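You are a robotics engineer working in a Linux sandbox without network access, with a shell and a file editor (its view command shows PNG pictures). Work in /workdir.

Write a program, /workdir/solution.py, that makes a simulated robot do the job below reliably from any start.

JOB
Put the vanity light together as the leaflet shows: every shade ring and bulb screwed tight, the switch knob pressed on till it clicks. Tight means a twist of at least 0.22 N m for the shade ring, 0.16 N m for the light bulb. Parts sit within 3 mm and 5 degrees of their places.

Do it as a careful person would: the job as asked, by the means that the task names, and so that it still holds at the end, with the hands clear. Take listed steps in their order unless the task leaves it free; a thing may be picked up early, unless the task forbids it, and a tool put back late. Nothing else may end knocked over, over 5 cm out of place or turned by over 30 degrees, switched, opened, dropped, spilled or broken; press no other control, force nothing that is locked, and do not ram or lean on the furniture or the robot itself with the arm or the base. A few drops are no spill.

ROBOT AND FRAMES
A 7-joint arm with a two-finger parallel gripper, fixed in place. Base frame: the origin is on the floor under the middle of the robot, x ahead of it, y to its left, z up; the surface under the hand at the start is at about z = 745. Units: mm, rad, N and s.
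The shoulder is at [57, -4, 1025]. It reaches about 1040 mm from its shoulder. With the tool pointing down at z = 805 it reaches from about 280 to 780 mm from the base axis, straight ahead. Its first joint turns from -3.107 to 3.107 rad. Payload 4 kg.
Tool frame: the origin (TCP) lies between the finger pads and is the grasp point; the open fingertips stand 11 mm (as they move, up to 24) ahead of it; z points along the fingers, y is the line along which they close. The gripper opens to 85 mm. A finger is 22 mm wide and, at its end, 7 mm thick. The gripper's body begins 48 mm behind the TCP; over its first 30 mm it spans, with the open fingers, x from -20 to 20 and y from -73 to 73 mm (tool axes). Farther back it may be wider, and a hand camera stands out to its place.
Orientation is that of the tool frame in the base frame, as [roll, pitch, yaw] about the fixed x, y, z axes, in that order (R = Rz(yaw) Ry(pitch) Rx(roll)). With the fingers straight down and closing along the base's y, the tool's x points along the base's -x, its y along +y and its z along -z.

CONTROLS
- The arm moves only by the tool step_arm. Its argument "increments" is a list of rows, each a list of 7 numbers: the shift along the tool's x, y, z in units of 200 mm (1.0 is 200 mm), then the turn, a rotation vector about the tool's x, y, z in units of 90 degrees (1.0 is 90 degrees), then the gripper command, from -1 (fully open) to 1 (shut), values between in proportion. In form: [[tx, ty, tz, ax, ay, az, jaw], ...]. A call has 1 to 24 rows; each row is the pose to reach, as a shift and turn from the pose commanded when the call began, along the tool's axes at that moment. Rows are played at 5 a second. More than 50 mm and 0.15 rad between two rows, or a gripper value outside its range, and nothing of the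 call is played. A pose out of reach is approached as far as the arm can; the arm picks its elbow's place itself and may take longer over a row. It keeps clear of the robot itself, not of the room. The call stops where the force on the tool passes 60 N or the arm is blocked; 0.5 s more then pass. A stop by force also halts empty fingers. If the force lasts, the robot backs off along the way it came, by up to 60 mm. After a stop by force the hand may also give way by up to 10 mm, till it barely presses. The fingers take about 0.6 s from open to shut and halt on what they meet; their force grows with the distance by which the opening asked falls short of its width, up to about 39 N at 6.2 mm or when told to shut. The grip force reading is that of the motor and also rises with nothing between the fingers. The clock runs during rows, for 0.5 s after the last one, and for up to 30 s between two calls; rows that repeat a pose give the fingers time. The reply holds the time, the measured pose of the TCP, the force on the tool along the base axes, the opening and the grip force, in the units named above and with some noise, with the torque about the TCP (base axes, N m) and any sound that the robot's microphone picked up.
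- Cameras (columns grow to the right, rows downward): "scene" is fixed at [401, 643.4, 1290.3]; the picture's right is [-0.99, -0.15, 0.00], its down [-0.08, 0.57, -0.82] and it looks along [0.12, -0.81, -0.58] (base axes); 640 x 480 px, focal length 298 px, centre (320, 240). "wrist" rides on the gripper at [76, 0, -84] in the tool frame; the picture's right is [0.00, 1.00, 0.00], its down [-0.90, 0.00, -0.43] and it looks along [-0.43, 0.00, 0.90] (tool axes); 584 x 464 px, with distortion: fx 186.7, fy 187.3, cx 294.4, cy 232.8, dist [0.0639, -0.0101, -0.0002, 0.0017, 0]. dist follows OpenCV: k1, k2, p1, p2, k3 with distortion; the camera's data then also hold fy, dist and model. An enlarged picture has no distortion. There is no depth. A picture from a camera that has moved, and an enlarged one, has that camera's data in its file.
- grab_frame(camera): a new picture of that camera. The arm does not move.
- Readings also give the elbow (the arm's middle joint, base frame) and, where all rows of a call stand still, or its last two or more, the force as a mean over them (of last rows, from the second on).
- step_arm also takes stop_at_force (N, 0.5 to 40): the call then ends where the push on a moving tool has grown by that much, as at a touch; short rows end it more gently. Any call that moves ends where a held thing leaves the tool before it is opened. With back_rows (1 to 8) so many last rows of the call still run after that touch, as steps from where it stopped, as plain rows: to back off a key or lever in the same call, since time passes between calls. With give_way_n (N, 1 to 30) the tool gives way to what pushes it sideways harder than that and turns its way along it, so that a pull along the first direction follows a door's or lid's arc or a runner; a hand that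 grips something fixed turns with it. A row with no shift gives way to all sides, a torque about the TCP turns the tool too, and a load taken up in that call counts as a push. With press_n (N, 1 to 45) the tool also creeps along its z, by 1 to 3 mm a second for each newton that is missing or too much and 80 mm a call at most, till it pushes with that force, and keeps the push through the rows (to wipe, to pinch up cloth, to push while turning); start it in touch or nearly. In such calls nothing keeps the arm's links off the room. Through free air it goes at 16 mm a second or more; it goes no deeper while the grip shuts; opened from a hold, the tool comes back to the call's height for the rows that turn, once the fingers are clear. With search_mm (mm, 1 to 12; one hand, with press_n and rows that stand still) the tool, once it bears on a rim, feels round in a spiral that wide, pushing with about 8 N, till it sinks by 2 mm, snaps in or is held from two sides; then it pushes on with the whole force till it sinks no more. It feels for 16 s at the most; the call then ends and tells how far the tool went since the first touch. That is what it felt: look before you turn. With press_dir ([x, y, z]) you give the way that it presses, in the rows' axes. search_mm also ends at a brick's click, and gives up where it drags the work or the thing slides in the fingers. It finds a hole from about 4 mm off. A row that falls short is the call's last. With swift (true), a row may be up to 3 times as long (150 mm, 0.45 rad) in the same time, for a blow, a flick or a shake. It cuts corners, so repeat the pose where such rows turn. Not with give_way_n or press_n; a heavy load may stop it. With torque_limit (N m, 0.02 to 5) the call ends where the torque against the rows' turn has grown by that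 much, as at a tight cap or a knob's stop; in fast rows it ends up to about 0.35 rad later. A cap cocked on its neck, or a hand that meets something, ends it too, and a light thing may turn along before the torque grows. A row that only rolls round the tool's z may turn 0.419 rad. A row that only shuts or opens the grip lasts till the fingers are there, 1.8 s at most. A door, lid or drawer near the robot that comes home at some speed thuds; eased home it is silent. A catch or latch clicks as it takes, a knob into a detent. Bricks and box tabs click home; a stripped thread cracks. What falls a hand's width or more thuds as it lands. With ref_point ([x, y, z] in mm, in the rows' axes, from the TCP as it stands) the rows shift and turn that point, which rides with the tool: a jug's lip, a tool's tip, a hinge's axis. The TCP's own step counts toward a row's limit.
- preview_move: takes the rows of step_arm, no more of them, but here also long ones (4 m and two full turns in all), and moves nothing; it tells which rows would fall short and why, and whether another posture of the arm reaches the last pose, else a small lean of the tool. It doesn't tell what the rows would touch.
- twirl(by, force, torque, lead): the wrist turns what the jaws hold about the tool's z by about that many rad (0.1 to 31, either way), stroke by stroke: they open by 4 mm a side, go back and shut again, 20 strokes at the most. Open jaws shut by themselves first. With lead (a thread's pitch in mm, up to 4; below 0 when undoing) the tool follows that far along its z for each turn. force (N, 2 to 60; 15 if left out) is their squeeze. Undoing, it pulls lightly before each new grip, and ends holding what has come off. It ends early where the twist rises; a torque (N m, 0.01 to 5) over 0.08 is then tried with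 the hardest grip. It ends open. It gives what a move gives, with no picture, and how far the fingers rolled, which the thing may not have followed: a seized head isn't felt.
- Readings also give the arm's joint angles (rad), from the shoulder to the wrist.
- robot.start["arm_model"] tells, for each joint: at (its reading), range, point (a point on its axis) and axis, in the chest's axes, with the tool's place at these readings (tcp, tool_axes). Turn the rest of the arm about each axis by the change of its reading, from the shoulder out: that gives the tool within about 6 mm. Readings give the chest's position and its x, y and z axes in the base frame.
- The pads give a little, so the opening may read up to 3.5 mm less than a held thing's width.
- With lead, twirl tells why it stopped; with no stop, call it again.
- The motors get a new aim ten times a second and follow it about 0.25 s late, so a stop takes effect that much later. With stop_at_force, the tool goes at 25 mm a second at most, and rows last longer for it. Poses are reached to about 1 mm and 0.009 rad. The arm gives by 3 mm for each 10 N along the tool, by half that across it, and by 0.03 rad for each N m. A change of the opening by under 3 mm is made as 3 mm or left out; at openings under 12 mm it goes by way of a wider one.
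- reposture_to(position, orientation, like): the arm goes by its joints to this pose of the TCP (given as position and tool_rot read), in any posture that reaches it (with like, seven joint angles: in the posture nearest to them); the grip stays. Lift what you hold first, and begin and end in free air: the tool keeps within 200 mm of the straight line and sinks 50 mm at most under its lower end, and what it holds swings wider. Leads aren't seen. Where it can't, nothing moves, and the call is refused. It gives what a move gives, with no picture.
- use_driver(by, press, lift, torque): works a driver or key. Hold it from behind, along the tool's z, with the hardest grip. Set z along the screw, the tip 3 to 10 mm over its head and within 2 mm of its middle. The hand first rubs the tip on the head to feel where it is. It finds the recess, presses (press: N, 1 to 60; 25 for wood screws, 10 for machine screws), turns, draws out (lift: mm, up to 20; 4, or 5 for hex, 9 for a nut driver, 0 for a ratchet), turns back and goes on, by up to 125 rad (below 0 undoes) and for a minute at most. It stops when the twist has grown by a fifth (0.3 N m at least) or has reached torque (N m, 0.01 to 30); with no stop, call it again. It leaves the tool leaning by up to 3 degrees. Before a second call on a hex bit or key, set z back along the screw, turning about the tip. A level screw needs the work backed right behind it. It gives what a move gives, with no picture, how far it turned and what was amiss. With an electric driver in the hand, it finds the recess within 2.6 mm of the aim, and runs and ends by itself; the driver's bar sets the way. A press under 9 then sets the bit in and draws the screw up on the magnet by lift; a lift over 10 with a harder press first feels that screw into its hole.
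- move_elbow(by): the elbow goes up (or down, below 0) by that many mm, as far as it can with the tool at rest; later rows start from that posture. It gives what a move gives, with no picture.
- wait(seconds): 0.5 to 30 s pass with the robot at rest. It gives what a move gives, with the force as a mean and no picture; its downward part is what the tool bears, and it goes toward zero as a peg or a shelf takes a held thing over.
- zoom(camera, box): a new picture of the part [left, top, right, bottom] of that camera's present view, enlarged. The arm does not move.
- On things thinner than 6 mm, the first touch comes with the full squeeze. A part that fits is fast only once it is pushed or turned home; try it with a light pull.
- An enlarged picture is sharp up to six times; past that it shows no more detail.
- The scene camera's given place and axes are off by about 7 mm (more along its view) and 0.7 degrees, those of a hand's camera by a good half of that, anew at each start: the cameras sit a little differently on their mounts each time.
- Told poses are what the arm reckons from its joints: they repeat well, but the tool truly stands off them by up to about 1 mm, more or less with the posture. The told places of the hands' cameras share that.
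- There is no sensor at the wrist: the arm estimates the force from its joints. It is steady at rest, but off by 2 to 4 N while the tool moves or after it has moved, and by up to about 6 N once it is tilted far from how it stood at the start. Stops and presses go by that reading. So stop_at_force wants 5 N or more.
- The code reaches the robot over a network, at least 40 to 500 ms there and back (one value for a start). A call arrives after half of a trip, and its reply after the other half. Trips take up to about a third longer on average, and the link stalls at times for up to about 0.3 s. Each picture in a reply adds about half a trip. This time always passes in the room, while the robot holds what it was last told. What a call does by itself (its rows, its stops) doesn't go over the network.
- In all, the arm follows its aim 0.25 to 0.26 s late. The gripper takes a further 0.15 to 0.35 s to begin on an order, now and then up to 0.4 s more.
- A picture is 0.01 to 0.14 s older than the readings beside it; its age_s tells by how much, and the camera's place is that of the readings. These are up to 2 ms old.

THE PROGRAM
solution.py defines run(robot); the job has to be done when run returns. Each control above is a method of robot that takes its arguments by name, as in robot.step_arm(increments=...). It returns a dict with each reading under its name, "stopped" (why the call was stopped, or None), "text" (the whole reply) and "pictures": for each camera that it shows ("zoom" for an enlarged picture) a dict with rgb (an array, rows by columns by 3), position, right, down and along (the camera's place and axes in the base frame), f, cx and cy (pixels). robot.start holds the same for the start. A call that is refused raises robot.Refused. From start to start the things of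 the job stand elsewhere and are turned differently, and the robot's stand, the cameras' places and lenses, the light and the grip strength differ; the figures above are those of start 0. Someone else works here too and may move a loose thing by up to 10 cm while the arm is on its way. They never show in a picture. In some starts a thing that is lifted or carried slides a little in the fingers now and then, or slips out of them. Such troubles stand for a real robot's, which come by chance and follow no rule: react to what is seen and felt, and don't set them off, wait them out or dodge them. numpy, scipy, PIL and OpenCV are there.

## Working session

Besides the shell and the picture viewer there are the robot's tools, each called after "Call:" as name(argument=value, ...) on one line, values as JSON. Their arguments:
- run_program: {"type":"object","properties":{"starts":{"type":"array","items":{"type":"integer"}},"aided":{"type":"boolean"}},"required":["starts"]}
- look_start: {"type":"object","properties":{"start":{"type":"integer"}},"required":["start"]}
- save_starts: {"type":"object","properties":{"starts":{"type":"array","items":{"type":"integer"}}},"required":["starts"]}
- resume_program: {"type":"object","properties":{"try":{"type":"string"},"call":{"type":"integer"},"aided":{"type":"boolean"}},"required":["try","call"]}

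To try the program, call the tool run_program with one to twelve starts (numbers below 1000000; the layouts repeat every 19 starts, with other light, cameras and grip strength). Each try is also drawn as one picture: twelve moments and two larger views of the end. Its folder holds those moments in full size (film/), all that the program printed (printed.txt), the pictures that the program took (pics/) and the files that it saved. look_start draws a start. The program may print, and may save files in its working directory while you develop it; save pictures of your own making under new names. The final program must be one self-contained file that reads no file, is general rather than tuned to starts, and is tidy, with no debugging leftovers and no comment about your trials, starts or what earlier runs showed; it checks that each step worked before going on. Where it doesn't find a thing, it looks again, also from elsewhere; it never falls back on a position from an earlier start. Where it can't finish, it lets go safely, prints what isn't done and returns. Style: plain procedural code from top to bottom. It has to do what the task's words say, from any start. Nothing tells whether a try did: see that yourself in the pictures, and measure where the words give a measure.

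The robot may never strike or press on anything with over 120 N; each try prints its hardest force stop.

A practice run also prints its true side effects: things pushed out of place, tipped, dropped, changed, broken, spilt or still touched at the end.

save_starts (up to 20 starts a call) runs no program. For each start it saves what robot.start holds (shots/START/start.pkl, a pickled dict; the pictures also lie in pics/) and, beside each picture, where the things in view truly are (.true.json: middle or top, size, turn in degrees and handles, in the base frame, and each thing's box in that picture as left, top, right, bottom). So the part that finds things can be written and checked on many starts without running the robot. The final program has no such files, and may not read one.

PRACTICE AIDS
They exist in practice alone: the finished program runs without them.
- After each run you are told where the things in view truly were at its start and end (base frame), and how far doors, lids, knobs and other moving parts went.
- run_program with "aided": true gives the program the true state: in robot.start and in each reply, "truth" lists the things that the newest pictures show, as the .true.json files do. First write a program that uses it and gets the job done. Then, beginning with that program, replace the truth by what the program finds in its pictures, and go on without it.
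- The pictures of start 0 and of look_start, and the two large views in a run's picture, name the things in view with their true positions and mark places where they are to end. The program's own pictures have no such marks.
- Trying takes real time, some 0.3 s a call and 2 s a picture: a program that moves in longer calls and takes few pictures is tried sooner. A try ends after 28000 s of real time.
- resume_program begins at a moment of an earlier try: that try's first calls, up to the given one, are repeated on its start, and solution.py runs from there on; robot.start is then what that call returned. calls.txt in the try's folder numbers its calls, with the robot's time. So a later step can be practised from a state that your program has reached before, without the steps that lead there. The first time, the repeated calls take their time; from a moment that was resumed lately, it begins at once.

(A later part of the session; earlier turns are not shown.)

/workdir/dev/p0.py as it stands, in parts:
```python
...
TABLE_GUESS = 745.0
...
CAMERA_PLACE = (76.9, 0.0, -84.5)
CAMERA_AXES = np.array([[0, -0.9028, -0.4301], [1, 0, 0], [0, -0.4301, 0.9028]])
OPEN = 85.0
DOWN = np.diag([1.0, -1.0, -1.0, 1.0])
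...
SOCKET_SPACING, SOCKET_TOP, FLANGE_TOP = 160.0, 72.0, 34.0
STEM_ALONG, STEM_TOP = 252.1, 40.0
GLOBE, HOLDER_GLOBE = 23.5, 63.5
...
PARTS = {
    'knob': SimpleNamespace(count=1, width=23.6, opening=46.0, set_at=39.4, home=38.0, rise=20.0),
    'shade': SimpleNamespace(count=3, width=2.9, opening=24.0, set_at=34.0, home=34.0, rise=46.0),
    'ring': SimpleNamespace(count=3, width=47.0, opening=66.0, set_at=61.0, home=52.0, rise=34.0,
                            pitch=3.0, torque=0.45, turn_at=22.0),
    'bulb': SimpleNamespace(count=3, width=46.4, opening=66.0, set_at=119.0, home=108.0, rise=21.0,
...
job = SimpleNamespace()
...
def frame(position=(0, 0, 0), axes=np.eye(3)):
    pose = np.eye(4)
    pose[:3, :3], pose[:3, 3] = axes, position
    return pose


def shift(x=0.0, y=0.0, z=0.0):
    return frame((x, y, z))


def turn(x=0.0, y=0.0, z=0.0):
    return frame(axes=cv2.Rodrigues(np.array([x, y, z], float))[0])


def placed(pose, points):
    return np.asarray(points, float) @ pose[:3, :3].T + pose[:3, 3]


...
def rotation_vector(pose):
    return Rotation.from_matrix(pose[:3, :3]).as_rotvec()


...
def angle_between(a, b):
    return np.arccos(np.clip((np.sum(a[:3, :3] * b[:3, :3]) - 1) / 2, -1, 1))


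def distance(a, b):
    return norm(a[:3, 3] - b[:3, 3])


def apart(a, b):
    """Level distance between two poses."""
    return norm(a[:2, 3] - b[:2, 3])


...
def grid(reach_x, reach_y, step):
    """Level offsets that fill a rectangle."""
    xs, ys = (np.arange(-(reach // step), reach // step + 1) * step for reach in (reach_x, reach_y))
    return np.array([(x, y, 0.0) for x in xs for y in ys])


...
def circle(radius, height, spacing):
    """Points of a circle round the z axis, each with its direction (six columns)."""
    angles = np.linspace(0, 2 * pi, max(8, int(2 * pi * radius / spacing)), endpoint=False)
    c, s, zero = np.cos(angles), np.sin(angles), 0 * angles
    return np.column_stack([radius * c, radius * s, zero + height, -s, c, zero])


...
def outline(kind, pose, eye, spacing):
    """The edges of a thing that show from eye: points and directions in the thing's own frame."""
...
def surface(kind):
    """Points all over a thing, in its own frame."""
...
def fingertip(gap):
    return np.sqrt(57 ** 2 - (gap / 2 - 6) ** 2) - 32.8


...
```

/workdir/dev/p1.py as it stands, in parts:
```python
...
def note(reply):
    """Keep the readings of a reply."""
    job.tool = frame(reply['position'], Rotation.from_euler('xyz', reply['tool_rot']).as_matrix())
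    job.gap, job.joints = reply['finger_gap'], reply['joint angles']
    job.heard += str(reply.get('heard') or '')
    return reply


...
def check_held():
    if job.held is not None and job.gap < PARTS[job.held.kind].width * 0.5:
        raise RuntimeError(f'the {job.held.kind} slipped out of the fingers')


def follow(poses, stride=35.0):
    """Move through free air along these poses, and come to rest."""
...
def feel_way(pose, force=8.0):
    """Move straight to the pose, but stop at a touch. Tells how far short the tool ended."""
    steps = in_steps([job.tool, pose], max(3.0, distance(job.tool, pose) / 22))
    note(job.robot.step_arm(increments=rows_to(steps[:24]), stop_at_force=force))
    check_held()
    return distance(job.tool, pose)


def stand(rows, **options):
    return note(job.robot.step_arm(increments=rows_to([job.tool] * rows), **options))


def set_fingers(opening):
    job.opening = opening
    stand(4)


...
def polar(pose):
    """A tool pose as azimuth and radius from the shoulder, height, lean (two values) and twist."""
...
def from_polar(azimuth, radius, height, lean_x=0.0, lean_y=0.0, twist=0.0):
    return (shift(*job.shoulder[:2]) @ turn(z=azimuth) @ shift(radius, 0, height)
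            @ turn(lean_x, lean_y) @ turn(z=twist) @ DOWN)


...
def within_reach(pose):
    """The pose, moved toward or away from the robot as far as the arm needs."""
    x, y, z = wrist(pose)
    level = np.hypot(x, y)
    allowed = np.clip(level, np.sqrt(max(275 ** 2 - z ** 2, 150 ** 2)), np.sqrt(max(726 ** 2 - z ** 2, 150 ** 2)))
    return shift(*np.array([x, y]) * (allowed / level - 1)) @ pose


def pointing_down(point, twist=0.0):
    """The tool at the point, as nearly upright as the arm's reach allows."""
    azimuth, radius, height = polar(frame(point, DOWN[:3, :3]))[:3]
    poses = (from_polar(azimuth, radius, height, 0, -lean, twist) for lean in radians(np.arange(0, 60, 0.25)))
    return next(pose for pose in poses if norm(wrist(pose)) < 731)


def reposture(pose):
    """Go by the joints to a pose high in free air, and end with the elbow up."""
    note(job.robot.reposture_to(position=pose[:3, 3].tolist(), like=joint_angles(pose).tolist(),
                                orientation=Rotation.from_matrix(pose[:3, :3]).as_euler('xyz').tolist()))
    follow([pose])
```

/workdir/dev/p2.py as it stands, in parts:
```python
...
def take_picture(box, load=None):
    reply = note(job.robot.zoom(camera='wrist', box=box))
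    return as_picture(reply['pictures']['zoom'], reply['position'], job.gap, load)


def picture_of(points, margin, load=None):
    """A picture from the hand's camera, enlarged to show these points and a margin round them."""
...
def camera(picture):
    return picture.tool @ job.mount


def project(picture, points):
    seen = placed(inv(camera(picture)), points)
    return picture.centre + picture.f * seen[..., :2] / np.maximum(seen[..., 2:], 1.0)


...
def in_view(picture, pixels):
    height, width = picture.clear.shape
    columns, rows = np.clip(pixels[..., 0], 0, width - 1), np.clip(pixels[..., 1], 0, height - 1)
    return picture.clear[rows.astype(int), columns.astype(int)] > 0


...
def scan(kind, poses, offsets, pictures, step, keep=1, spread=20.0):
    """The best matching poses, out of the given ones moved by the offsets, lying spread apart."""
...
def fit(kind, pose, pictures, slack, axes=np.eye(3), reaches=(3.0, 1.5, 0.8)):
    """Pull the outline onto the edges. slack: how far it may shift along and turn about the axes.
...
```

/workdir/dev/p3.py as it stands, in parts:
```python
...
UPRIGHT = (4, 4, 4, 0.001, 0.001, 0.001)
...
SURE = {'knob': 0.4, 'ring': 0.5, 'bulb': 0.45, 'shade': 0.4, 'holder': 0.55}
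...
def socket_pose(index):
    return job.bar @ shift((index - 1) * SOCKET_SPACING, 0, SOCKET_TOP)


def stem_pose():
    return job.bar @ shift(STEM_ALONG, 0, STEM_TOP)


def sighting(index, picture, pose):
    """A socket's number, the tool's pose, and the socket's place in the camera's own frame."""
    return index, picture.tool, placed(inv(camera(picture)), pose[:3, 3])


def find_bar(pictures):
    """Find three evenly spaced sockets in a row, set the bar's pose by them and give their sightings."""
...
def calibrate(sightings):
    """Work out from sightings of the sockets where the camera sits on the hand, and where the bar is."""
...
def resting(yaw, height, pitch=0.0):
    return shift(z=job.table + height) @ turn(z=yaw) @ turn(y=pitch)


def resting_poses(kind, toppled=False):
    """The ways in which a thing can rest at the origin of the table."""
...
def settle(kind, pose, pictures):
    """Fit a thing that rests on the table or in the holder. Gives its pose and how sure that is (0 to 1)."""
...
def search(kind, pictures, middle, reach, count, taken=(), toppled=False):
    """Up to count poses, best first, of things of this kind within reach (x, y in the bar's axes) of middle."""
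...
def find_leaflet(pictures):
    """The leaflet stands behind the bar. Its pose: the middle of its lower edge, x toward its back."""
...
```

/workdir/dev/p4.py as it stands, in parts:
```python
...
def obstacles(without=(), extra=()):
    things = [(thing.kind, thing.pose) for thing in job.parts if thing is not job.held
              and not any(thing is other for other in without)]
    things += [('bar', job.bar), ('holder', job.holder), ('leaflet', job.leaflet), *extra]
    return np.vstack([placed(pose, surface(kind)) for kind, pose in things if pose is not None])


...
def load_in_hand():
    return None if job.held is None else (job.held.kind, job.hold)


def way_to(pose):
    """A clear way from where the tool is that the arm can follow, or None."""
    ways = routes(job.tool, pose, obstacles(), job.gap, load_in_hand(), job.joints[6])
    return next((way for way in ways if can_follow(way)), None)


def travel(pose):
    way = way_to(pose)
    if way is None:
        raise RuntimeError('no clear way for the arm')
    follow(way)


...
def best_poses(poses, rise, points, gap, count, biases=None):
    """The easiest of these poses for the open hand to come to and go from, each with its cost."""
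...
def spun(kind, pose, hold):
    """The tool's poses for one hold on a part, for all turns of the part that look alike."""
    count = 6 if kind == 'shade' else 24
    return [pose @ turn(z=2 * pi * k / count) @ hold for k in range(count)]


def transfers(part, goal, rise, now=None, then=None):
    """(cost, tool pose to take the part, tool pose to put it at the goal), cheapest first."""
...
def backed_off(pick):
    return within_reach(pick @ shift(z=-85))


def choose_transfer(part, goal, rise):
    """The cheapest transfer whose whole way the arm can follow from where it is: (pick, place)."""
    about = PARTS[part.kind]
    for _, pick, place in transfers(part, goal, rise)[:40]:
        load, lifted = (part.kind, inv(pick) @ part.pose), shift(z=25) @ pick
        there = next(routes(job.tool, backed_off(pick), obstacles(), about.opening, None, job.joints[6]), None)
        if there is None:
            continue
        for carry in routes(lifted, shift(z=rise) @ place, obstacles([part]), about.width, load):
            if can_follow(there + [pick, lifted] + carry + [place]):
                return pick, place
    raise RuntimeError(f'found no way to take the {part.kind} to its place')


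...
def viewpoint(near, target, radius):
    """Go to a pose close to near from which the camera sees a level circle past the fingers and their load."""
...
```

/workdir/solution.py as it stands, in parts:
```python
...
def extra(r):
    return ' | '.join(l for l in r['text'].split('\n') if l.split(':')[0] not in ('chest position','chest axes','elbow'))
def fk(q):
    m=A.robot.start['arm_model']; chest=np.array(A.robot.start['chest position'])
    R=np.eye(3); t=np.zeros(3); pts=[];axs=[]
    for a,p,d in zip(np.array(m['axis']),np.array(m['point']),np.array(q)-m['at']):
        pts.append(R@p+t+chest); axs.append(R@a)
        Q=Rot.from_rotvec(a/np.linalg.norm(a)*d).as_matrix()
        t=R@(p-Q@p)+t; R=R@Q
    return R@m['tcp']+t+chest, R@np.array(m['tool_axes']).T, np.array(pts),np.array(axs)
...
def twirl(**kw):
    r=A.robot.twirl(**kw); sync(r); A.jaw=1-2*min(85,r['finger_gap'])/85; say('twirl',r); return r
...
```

```bash
cd /workdir/dev && cat > p5.py <<'E'


# ---------------------------------------------------------------- looking round

def loose_parts(kind=None):
    return [part for part in job.parts if part.socket is None and part is not job.held and kind in (None, part.kind)]


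def survey(round_number):
    """Pictures of the whole table from high up; each further round takes them from other places."""
    azimuths = radians(np.arange(-50, 83, 33) + (0, 16, -16)[round_number % 3])
    if abs(polar(job.tool)[0] - azimuths[-1]) < abs(polar(job.tool)[0] - azimuths[0]):
        azimuths = azimuths[::-1]
    height = job.table + (385, 340, 400)[round_number % 3]
    stations = [from_polar(azimuth, radius, height, 0, -lean)
                for azimuth in azimuths for radius, lean in ((380, 0.0), (480, 0.65))]
    job.opening = OPEN
    reposture(stations[0])
    pictures = []
    for station in stations:
        follow([station])
        pictures.append(take_picture([146, 20, 438, 252]))
    return pictures


def sight_socket(index, picture, reach=10):
    """The socket's mouth in a close picture, or None."""
    for pose in scan('mouth', [socket_pose(index)], grid(reach, reach, 1.5), [picture], 1.5):
        pose, score = fit('mouth', pose, [picture], UPRIGHT)
        if score > 0.5:
            return pose
    return None


def sight_stem(picture, expected):
    found = scan('stem', [expected], grid(6, 6, 1), [picture], 1.0, 3, 2)
    return max((fit('stem', pose, [picture], (2, 2, 0.5, 0.001, 0.001, 0.001), reaches=(1.5, 0.8)) for pose in found),
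               key=lambda f: f[1], default=(expected, 0.0))


def study_bar(sightings):
    """Look closely at the sockets, to place bar and camera exactly and to tell the end with the stem."""
    nearest = min(range(3), key=lambda index: norm(socket_pose(index)[:2, 3] - job.shoulder[:2]))
    stations = [(index, 0.45, 0.0) for index in (0, 2)] + [(nearest, 0.0, twist) for twist in (-2.1, 0.0, 2.1)]
    ends, close = {}, []
    for index, lean, twist in stations:
        socket = socket_pose(index)
        azimuth, radius, height = polar(socket @ DOWN)[:3]
        travel(within_reach(from_polar(azimuth, radius, height, 0, -lean, twist) @ shift(-20, 0, -110)))
        picture = picture_of(placed(socket, surface('mouth')), 15)
        pose = sight_socket(index, picture)
        if pose is not None:
            close.append(sighting(index, picture, pose))
        if lean:
            ends[index] = picture_of(placed(job.bar @ shift((index - 1) * STEM_ALONG, 0, STEM_TOP), surface('stem')), 20)
    if len(close) < 4:
        return False
    calibrate(sightings + close)
    scores = {index: sight_stem(picture, job.bar @ shift((index - 1) * STEM_ALONG, 0, STEM_TOP))[1]
              for index, picture in ends.items()}
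    log('stem', scores)
    if scores[0] > scores[2]:
        job.bar = job.bar @ turn(z=pi)
    return max(scores.values()) > 0.3


def find_parts(pictures):
    """Find all loose parts anew. Tells whether none is missing."""
    job.parts = [part for part in job.parts if part.socket is not None]
    job.holder = next(iter(search('holder', pictures, job.bar, (650, 400), 1)), job.holder)
    for kind, toppled in (('shade', False), ('ring', False), ('bulb', False), ('knob', False), ('ring', True), ('knob', True)):
        missing = PARTS[kind].count - sum(part.kind == kind for part in job.parts)
        if missing:
            job.parts += [SimpleNamespace(kind=kind, pose=pose, socket=None, done=False)
                          for pose in search(kind, pictures, job.bar, (650, 400), missing, job.parts, toppled)]
    return len(job.parts) == sum(about.count for about in PARTS.values())


def mark_out_table():
    """The table reaches at least as far as the things on it; between them and the robot the air is free."""
    points = obstacles()
    feet = points[points[:, 2] < job.table + 25, :2]
    job.table_top = ConvexHull(feet).equations
    job.area = ConvexHull(np.vstack([feet, job.shoulder[:2] + grid(250, 250, 250)[:, :2]])).equations


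def get_bearings():
    """Find the bar, the leaflet and the parts."""
    pictures, bar_known = [], False
    for round_number in range(3):
        pictures += survey(round_number)
        if not bar_known:
            job.mount, job.table = frame(CAMERA_PLACE, CAMERA_AXES), TABLE_GUESS
            sightings = find_bar(pictures)
            if not sightings:
                continue
            calibrate(sightings)
            job.leaflet = find_leaflet(pictures)
            bar_known = study_bar(sightings)
        if bar_known:
            job.leaflet = find_leaflet(pictures)
            if find_parts(pictures) and job.leaflet is not None:
                break
            go_clear()
    if not bar_known:
        raise RuntimeError('the lamp bar was not found')
    mark_out_table()


def go_clear():
    """Raise the hand well over everything, drawn in toward the robot."""
    azimuth, radius, height, _, _, twist = polar(job.tool)
    high = from_polar(azimuth, np.clip(radius, 380, 500), max(height, job.table + 300), twist=np.clip(twist, -2, 2))
    way = way_to(high)
    if way is None:
        follow([within_reach(shift(z=max(job.table + 300 - height, 0)) @ job.tool)])
        reposture(high)
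    else:
        follow(way)


def overlook(part):
    """Take the hand high over a part, untwisted and with the elbow up, and picture the table round it."""
    azimuth, radius = polar(frame(part.pose[:3, 3], DOWN[:3, :3]))[:2]
    stand_off = np.clip(radius - 60, 380, 600)
    pose = from_polar(azimuth, stand_off, job.table + 260, 0, -np.clip((radius - stand_off - 30) / 330, 0, 0.8))
    job.opening = OPEN
    way = way_to(pose)
    if way is None:
        go_clear()
        reposture(shift(z=60) @ pose)
    follow(way or [pose])
    if abs(job.joints[2]) > 0.35:
        note(job.robot.move_elbow(by=200))
        follow([pose])
    return picture_of(circle(130, job.table + 20, 50)[:, :3] + part.pose[:3, 3] * [1, 1, 0], 50)


def spot(part, picture, reach):
    """Find a loose part within reach of where it was. Tells whether it is there."""
    others = [other for other in job.parts if other is not part]
    for toppled in (False, True) if part.kind in ('ring', 'knob') else (False,):
        for pose in search(part.kind, [picture], part.pose, (reach, reach), 1, others, toppled):
            log('spot', part.kind, reach, toppled, 'moved', pose[:3, 3] - part.pose[:3, 3])
            part.pose = pose
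            return True
    return False


def check_surroundings(picture):
    """Keep track of the loose parts in a picture: someone may have moved one."""
    for part in loose_parts():
        if in_view(picture, project(picture, placed(part.pose, surface(part.kind)))).mean() > 0.9:
            if settle(part.kind, part.pose, [picture])[1] < SURE[part.kind]:
                log('not where it was', part.kind, part.pose[:3, 3])
                spot(part, picture, 120)


def look_again():
    """Search the whole table anew for the loose parts."""
    pictures = []
    for round_number in (1, 0, 2):
        go_clear()
        pictures += survey(round_number)
        if find_parts(pictures):
            break


# ---------------------------------------------------------------- handling the parts

def place_pose(kind, index, height):
    """The pose of a part on its socket or stem, with its origin at this height over the table."""
    return job.bar @ shift(STEM_ALONG if kind == 'knob' else (index - 1) * SOCKET_SPACING, 0, height)


def pick_up(part, goal, rise):
    """Take a part in a way that suits its goal. Gives the tool's pose planned for the goal."""
    about = PARTS[part.kind]
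    for _ in range(4):
        pick, place = choose_transfer(part, goal, rise)
        log('plan', part.kind, 'pick', polar(pick), 'place', polar(place))
        set_fingers(about.opening)
        travel(backed_off(pick))
        planned, hold = pick, inv(part.pose) @ pick
        if not spot(part, picture_of(placed(part.pose, surface(part.kind)), 22), 15):
            if not spot(part, overlook(part), 130):
                job.lost = True
                raise RuntimeError(f'a {part.kind} is not where it was')
            continue
        pick = min(spun(part.kind, part.pose, hold), key=lambda pose: angle_between(pose, planned))
        if distance(pick, planned) < 5 and angle_between(pick, planned) < 0.12:
            break
    else:
        raise RuntimeError(f'the {part.kind} does not stay put')
    if feel_way(pick @ shift(z=-30)) > 5 or feel_way(pick) > 2.5:
        raise RuntimeError(f'the fingers met something on their way to the {part.kind}')
    hold = inv(job.tool) @ part.pose
    set_fingers(0.0)
    if abs(job.gap - about.width) > 2.3:
        raise RuntimeError(f'the fingers did not close on the {part.kind} (gap {job.gap})')
    job.held, job.hold = part, hold
    follow([shift(z=25) @ job.tool], stride=8)
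    return place


def measure_hold():
    """See how the part now lies in the fingers."""
    kind, expected = job.held.kind, job.hold
    picture = picture_of(placed(job.tool @ expected, surface(kind)), 10)
    pivot = shift(z=10)
    poses = [picture.tool @ pivot @ turn(y=angle) @ inv(pivot) @ expected for angle in radians(np.arange(-20, 21, 4))]
    offsets = grid(12, 14, 2)[:, [0, 2, 1]] @ picture.tool[:3, :3].T
    fits = [fit(kind, pose, [picture], (3, 0.5, 3, 0.01, 0.06, 0.01), picture.tool[:3, :3])
            for pose in [picture.tool @ expected] + scan(kind, poses, offsets, [picture], 2.0, 2, 4)]
    pose, score = max(fits, key=lambda f: f[1])
    if fits[0][1] > score - 0.04:
        pose, score = fits[0]
    change = inv(picture.tool) @ pose @ inv(frame(axes=expected[:3, :3]))
    log('hold', kind, [round(f[1], 2) for f in fits], change[:3, 3] - expected[:3, 3], np.degrees(rotation_vector(change)), dbg=(picture, kind, pose))
    if score < 0.3:
        raise RuntimeError(f'the {kind} cannot be made out in the fingers')
    job.hold = inv(picture.tool) @ pose


def measure_place(kind, index):
    """Look at the socket or stem that comes next, and correct the bar's pose by it."""
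    expected = stem_pose() if kind == 'knob' else socket_pose(index)
    picture = picture_of(placed(expected, surface('stem' if kind == 'knob' else 'mouth')), 14, load_in_hand())
    if kind == 'knob':
        pose, score = sight_stem(picture, expected)
        pose = pose if score > 0.3 else None
    else:
        pose = sight_socket(index, picture)
    if pose is None:
        log('place', dbg=(picture, 'mouth', expected))
        raise RuntimeError(f'the place for the {kind} cannot be made out')
    eye = camera(picture)[:3, 3]
    ray = pose[:3, 3] - eye
    change = eye + ray * (expected[2, 3] - eye[2]) / ray[2] - expected[:3, 3]
    log('place', kind, change, pose[2, 3] - expected[2, 3], dbg=(picture, 'stem' if kind == 'knob' else 'mouth', pose))
    job.bar = shift(*change) @ job.bar


def placing_pose(goal, rise, planned):
    """The tool's pose that puts the held part at the goal, as like the planned one as may be."""
    poses = spun(job.held.kind, goal, inv(job.hold))
    biases = np.array([3 * angle_between(pose, planned) for pose in poses])
    best = best_poses(poses, rise, obstacles(), PARTS[job.held.kind].opening, 1, biases)
    if not best:
        raise RuntimeError(f'the {job.held.kind} cannot be placed as it is held')
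    return best[0][1]


def let_go():
    part, job.held = job.held, None
    part.pose = job.tool @ job.hold
    set_fingers(PARTS[part.kind].opening)
    follow([job.tool @ shift(z=-30), within_reach(job.tool @ shift(z=-55))], stride=10)


def put_on(index, place):
    """Set the held part on its socket or stem."""
    part, about = job.held, PARTS[job.held.kind]
    for attempt in range(4):
        target, radius = (stem_pose(), 11) if part.kind == 'knob' else (socket_pose(index), 21)
        viewpoint(shift(z=about.rise + 12) @ place, target, radius)
        measure_hold()
        measure_place(part.kind, index)
        place = placing_pose(place_pose(part.kind, index, about.set_at), about.rise, place)
        travel(shift(z=about.rise) @ place)
        follow([shift(z=about.rise - 3) @ place])
        feel_way(shift(z=-2) @ place)
        if attempt and job.tool[2, 3] - place[2, 3] > 3:
            stand(10, press_n=10, search_mm=4, press_dir=(-job.tool[2, :3]).tolist())
            check_held()
        log('put on', part.kind, job.tool[:3, 3] - place[:3, 3])
        if job.tool[2, 3] - place[2, 3] < 3:
            part.socket = index
            return let_go()
        follow([shift(z=place[2, 3] + about.rise - job.tool[2, 3]) @ job.tool], stride=10)
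    raise RuntimeError(f'the {part.kind} does not go on')


def mounted_shades():
    return [('shade', place_pose('shade', index, PARTS['shade'].home)) for index in range(3)]


def free_places(part):
    """Poses for laying a part down on free table, the roomiest first."""
    spots = placed(job.bar, grid(600, 380, 20))
    spots = spots[(spots[:, :2] @ job.table_top[:, :2].T + job.table_top[:, 2]).max(axis=1) < -50]
    points = obstacles([part], mounted_shades())[::3, :2]
    radii = norm(spots[:, :2] - job.shoulder[:2], axis=1)
    merits = np.array([min(norm(points - place[:2], axis=1).min(), 110) for place in spots]) - 0.12 * np.abs(radii - 530)
    goals = []
    for _ in range(4):
        place = spots[merits.argmax()] * [1, 1, 0]
        merits[norm(spots[:, :2] - place[:2], axis=1) < 60] = -np.inf
        azimuth = np.arctan2(place[1] - job.shoulder[1], place[0] - job.shoulder[0])
        if part.kind == 'bulb':
            goals += [shift(*place) @ resting(azimuth + pi + yaw, GLOBE, radians(79)) for yaw in (0.7, -0.7, 1.4, -1.4)]
        else:
            goals += [shift(*place) @ pose for pose in resting_poses(part.kind)[::3]]
    return goals


def lay_down(goal, place):
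    """Lay the held part on the table."""
    travel(shift(z=25) @ placing_pose(goal, 25, place))
    measure_hold()
    place = placing_pose(goal, 25, place)
    travel(shift(z=20) @ place)
    feel_way(shift(z=-1.5) @ place, force=6)
    let_go()


def move_aside(part):
    """Lay a part where it can be taken for the lamp, even when the shades are on."""
    about = PARTS[part.kind]
    for goal in free_places(part):
        there = SimpleNamespace(kind=part.kind, pose=goal)
        later = obstacles([part], mounted_shades() if part.kind in ('ring', 'bulb') else [])
        if transfers(part, goal, 25) and transfers(there, place_pose(part.kind, 1, about.set_at), about.rise, later, later):
            log('move aside', part.kind, part.pose[:3, 3], goal[:3, 3])
            return lay_down(goal, pick_up(part, goal, 25))
    raise RuntimeError(f'found no way to take the {part.kind}')


def make_room():
    """Move the rings and bulbs that the shades would box in."""
    for part in loose_parts('ring') + loose_parts('bulb'):
        later = obstacles(loose_parts('shade') + loose_parts('knob'), mounted_shades())
        lamp = obstacles(job.parts, mounted_shades())
        about = PARTS[part.kind]
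        if apart(part.pose, job.bar) < 380 and abs(placed(inv(job.bar), part.pose[:3, 3])[1]) < 170:
            options = transfers(part, place_pose(part.kind, 1, about.set_at), about.rise, later, lamp)
            log('room', part.kind, options[0][0] if options else None)
            if not options:
                check_surroundings(overlook(part))
                move_aside(part)


def bring(kind):
    """Take a loose part of this kind and set it on a free place of the lamp."""
    about = PARTS[kind]
    if not loose_parts(kind):
        look_again()
    free = [index for index in range(about.count) if not any(p.kind == kind and p.socket == index for p in job.parts)]
    parts = sorted(loose_parts(kind), key=lambda part: -norm(part.pose[:2, 3] - job.shoulder[:2]))
    if not parts:
        raise RuntimeError(f'a {kind} cannot be found')
    choices = []
    for part in parts:
        index = min(free, key=lambda index: apart(part.pose, socket_pose(index)))
        options = transfers(part, place_pose(kind, index, about.set_at), about.rise)
        if options:
            choices.append((options[0][0] * (kind != 'shade'), len(choices), part, index))
    _, _, part, index = min(choices, default=(0, 0, parts[0], None))
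    log('bring', kind, [(round(c[0], 1), c[2].pose[:2, 3].round(), c[3]) for c in choices])
    check_surroundings(overlook(part))
    if index is None:
        return move_aside(part)
    put_on(index, pick_up(part, place_pose(kind, index, about.set_at), about.rise))


# ---------------------------------------------------------------- finishing each part

def inspect(part):
    """Look at a part on the lamp. Gives its pose there, in the frame of its home, or None."""
    about = PARTS[part.kind]
    home = place_pose(part.kind, part.socket, about.home)
    model = 'globe' if part.kind == 'bulb' else part.kind
    twist = np.clip(polar(job.tool)[5], -1.5, 1.5)
    near = pointing_down(placed(home, [0, 0, surface(part.kind)[:, 2].max() + 45]), twist)
    viewpoint(near, home, 50 if part.kind == 'shade' else 28)
    picture = picture_of(placed(home, surface(model)), 18)
    offsets = np.vstack([grid(4, 4, 2) + [0, 0, z] for z in range(-2, 22, 2)])
    yaws = np.arange(-3, 3) * pi / 18 if part.kind == 'shade' else [0]
    fits = [fit(model, pose, [picture], (0.7, 0.7, 4, 0.02, 0.02, 0.1))
            for pose in scan(model, [home @ turn(z=yaw) for yaw in yaws], offsets, [picture], 2.0, 3, 4)]
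    pose, score = max(fits, key=lambda f: f[1], default=(home, 0.0))
    log('inspect', part.kind, round(score, 2), (inv(home) @ pose)[:3, 3], np.degrees(rotation_vector(inv(home) @ pose)), dbg=(picture, model, pose))
    if score < 0.35:
        return None
    part.pose = pose
    return inv(home) @ pose


def press_home(part):
    """Press the knob down with the shut fingertips till it clicks."""
    top = placed(place_pose('knob', 0, PARTS['knob'].set_at), [0, 0, 11 + fingertip(0)])
    twist = polar(job.tool)[5]
    travel(pointing_down(top + [0, 0, 25], twist))
    set_fingers(0.0)
    feel_way(pointing_down(top + [0, 0, 2], twist))
    for force in (20, 32, 45):
        if 'snap' not in job.heard:
            stand(10, press_n=force)
            log('press', force, job.tool[2, 3] - top[2], job.heard)
    follow([pointing_down(top + [0, 0, 30], twist)], stride=10)
    set_fingers(OPEN)
    if 'snap' not in job.heard:
        raise RuntimeError('the knob did not click')


def screw_tight(part):
    """Turn a ring or bulb down its thread till the twist is there."""
    about = PARTS[part.kind]
    grip = part.pose[:3, 3] + [0, 0, about.turn_at]
    set_fingers(about.opening + 2)
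    twist = np.clip(polar(job.tool)[5], -1.5, 1.5)
    travel(pointing_down(grip + [0, 0, 50], twist))
    if feel_way(pointing_down(grip + [0, 0, 25], twist)) > 4 or feel_way(pointing_down(grip, twist)) > 2.5:
        raise RuntimeError(f'the fingers met something on their way to the {part.kind}')
    tight = False
    for _ in range(4):
        reply = note(job.robot.twirl(by=14, force=20, torque=about.torque, lead=about.pitch))
        log('twirl', reply['fingers rolled'], reply['stopped'], job.tool[:3, 3] - grip, job.gap)
        tight = 'torque' in str(reply['stopped'])
        if tight:
            break
    job.opening = max(job.gap, about.opening)
    follow([pointing_down(job.tool[:3, 3] + [0, 0, rise], polar(job.tool)[5]) for rise in (25, 50)], stride=10)
    if not tight:
        raise RuntimeError(f'the {part.kind} does not get tight')


def finish(part):
    """Make a part that was set on the lamp fast, and see that it is home."""
    seat = inspect(part)
    if seat is None or norm(seat[:2, 3]) > 4:
        part.socket, job.lost = None, True
        raise RuntimeError(f'the {part.kind} did not stay on the lamp')
    if part.kind == 'knob':
        press_home(part)
    elif part.kind != 'shade':
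        screw_tight(part)
    if part.kind != 'shade':
        seat = inspect(part)
    if seat is None or abs(seat[2, 3]) > 3:
        raise RuntimeError(f'the {part.kind} is not home')
    part.done = True


def recover():
    """After any trouble: get the hand empty and clear, and know again where the parts lie."""
    part = job.held
    if part is not None and job.gap < PARTS[part.kind].width * 0.5:
        job.held, part.pose = None, shift(*(job.tool @ job.hold)[:2, 3], job.table + 20)
        follow([within_reach(shift(z=60) @ job.tool)])
        job.lost = not spot(part, overlook(part), 150)
    elif part is not None:
        for goal in free_places(part):
            if best_poses(spun(part.kind, goal, inv(job.hold)), 25, obstacles(), PARTS[part.kind].opening, 1):
                lay_down(goal, job.tool)
                break
    elif job.tool[2, 3] < job.table + 160:
        set_fingers(max(job.opening, job.gap + 15, 24))
        follow([job.tool @ shift(z=-30), within_reach(job.tool @ shift(z=-70))], stride=10)
    if job.lost:
        look_again()
        job.lost = False


def persist(action, *arguments):
    """Try an action; after a trouble, recover from it. Tells whether the action went through."""
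    try:
        action(*arguments)
        return True
    except (RuntimeError, job.robot.Refused) as trouble:
        print(f'Trouble: {trouble}.')
    for _ in range(2):
        try:
            recover()
            break
        except (RuntimeError, job.robot.Refused) as trouble:
            print(f'Trouble while recovering: {trouble}.')
    return False


def left_to_do(kind):
    return PARTS[kind].count - sum(part.kind == kind and part.done for part in job.parts)


def assemble(kind):
    """Put all parts of one kind on the lamp. Tells whether they are."""
    for _ in range(3 * PARTS[kind].count + 7):
        waiting = [part for part in job.parts if part.kind == kind and part.socket is not None and not part.done]
        if waiting:
            persist(finish, waiting[0])
        elif left_to_do(kind):
            persist(bring, kind)
    return not left_to_do(kind)


def run(robot):
    start = robot.start
    vars(job).update(robot=robot, heard='', held=None, hold=None, lost=False, parts=[], holder=None, leaflet=None,
                     bar=None, opening=OPEN, table=TABLE_GUESS, mount=frame(CAMERA_PLACE, CAMERA_AXES),
                     shoulder=np.add(start['chest position'], start['arm_model']['point'][1]) * [1, 0, 1])
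    note(start)
    job.shoulder[1] = start['chest position'][1] + start['arm_model']['point'][0][1]
    try:
        get_bearings()
        for kind in PARTS:
            if kind == 'shade':
                persist(make_room) or persist(make_room)
            if not assemble(kind):
                break
        go_clear()
    except (RuntimeError, robot.Refused) as trouble:
        print(f'Stopped: {trouble}.')
    undone = [f'{left_to_do(kind)} x {kind}' for kind in PARTS if left_to_do(kind)]
    print('Not done: ' + ', '.join(undone) + '.' if undone else 'The vanity light is assembled.')
E
python3 - <<'E'
s=open('/workdir/dev/p5.py').read()
s=s.replace("shoulder=np.add(start['chest position'], start['arm_model']['point'][1]) * [1, 0, 1])","shoulder=np.add(start['chest position'], [*start['arm_model']['point'][0][:2], 0]))")
s=s.replace("    job.shoulder[1] = start['chest position'][1] + start['arm_model']['point'][0][1]\n","")
open('/workdir/dev/p5.py','w').write(s)
E
cat > dbg.py <<'E'


import pickle, time, traceback
np.set_printoptions(precision=2, suppress=True, linewidth=200)
_L = SimpleNamespace(n=0, t=0, calls=0, f=None, t0=time.time())
def log(*a, dbg=None):
    s = f'[{_L.calls} {_L.t:.0f}s] ' + ' '.join(str(np.round(x, 2) if isinstance(x, float) else x) for x in a)
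    if dbg is not None:
        pic, kind, pose = dbg
        im = (pic.smooth ** 2 * 255).astype(np.uint8); im[pic.clear == 0] //= 2
        e = outline(kind, pose, camera(pic)[:3, 3], 2.)
        for u in project(pic, placed(pose, e[:, :3])): cv2.circle(im, tuple(int(round(v)) for v in np.clip(u, -999, 999)), 1, (255, 0, 0), -1)
        cv2.imwrite(f'd{_L.calls:03d}_{a[0]}_{kind}.jpg', im[..., ::-1])
    _L.f.write(s + '\n'); _L.f.flush()
class _R:
    def __init__(s, r): s.r = r; s.start = r.start; s.Refused = r.Refused
    def __getattr__(s, n):
        def f(**k):
            r = getattr(s.r, n)(**k); _L.calls += 1; _L.t = r.get('time_s', _L.t)
            if n != 'twirl' and (r.get('stopped') or r.get('heard')): log('  >>', n, r.get('stopped'), r.get('heard'), r.get('position'), r.get('force'), r.get('finger_gap'))
            if n == 'twirl' and r.get('heard'): log('  >> heard', r['heard'])
            if 'would fall short' in r: log('  preview:', r['would fall short'][:150])
            return r
        return f
def print(*a):
    import builtins; log('PRINT', *a); builtins.print(*a)
    if 'rouble' in a[0] or 'Stopped' in a[0]: log(' / '.join(f'{f.name}:{f.lineno}' for f in traceback.extract_tb(__import__('sys').exc_info()[2])), 'q', job.joints)
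_run = run
def run(robot):
    _L.f = open('log.txt', 'w')
    try: _run(_R(robot))
    finally: log('end; real', round(time.time() - _L.t0), 'cpu', round(time.process_time()))
E
cat > build.sh <<'E'
#!/bin/bash
cd /workdir/dev; cat p0.py p1.py p2.py p3.py p4.py p5.py dbg.py > ../solution.py; python3 -m pyflakes ../solution.py 2>/dev/null || python3 -c "import ast;ast.parse(open('../solution.py').read())"
E
chmod +x build.sh && ./build.sh
```

```text
(no output)
```

Call:
run_program(starts=[21])

```text
start 21: the program crashed; ended at 9 s after 4 calls; force stops 0; side effects: none; picture: runs/018_start21/film.png
truly, at the start (base frame, mm): lamp bar middle [649.0, 172.0, 781.0], turned -91.0 degrees; glass shade middle [620.0, 589.0, 775.0], turned -83.0 degrees; glass shade middle [432.0, 493.0, 775.0], turned 101.0 degrees; glass shade middle [453.0, -214.0, 775.0], turned -88.0 degrees; shade ring middle [476.0, 331.0, 760.0], turned -94.0 degrees; light bulb middle [541.0, 131.0, 765.0], turned 28.0 degrees; shade ring middle [386.0, -29.0, 760.0], turned -23.0 degrees; light bulb middle [646.0, -199.0, 765.0], turned 12.0 degrees; shade ring middle [450.0, 251.0, 760.0], turned 20.0 degrees; light bulb middle [460.0, -35.0, 790.0], turned -90.0 degrees; switch knob middle [568.0, -179.0, 756.0], turned -159.0 degrees
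truly, at the end (base frame, mm): lamp bar middle [649.0, 172.0, 781.0], turned -91.0 degrees; glass shade middle [620.0, 589.0, 775.0], turned -83.0 degrees; glass shade middle [432.0, 493.0, 775.0], turned 101.0 degrees; glass shade middle [453.0, -214.0, 775.0], turned -88.0 degrees; shade ring middle [476.0, 331.0, 760.0], turned -94.0 degrees; light bulb middle [541.0, 131.0, 765.0], turned 28.0 degrees; shade ring middle [386.0, -29.0, 760.0], turned -23.0 degrees; light bulb middle [646.0, -199.0, 765.0], turned 12.0 degrees; shade ring middle [450.0, 251.0, 760.0], turned 20.0 degrees; light bulb middle [460.0, -35.0, 790.0], turned -90.0 degrees; switch knob middle [568.0, -179.0, 756.0], turned -159.0 degrees
Traceback (most recent call last):
  File "solution.py", line 1444, in run
    try: _run(_R(robot))
         ~~~~^^^^^^^^^^^
  File "solution.py", line 1403, in run
    get_bearings()
    ~~~~~~~~~~~~^^
  File "solution.py", line 991, in get_bearings
    pictures += survey(round_number)
                ~~~~~~^^^^^^^^^^^^^^
  File "solution.py", line 922, in survey
    pictures.append(take_picture([146, 20, 438, 252]))
                    ~~~~~~~~~~~~^^^^^^^^^^^^^^^^^^^^^
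  File "solution.py", line 400, in take_picture
    reply = note(job.robot.zoom(camera='wrist', box=box))
  File "solution.py", line 271, in note
    job.tool = frame(reply['position'], Rotation.from_euler('xyz', reply['tool_rot']).as_matrix())
                     ~~~~~^^^^^^^^^^^^
KeyError: 'position'
```

```bash
cd /workdir; ls; ls dev; cat dev/build.sh; wc -l dev/p*.py dev/dbg.py
```

```text
data
dev
pics
runs
shots
solution.py
start0
tmp_list.py
v
base.py
build.sh
dbg.py
e.npy
e1.py
g1.py
g2.py
g3.py
h.py
hand.py
kin.py
mosaic.py
p0.py
p1.py
p2.py
p3.py
p4.py
p5.py
sheet.py
show.py
t1.py
t2.py
t3.py
t4.py
t5.py
t6.py
vis0.py
#!/bin/bash
cd /workdir/dev; cat p0.py p1.py p2.py p3.py p4.py p5.py dbg.py > ../solution.py; python3 -m pyflakes ../solution.py 2>/dev/null || python3 -c "import ast;ast.parse(open('../solution.py').read())"
  264 dev/p0.py
  119 dev/p1.py
  200 dev/p2.py
  143 dev/p3.py
  174 dev/p4.py
  513 dev/p5.py
   32 dev/dbg.py
 1445 total
```

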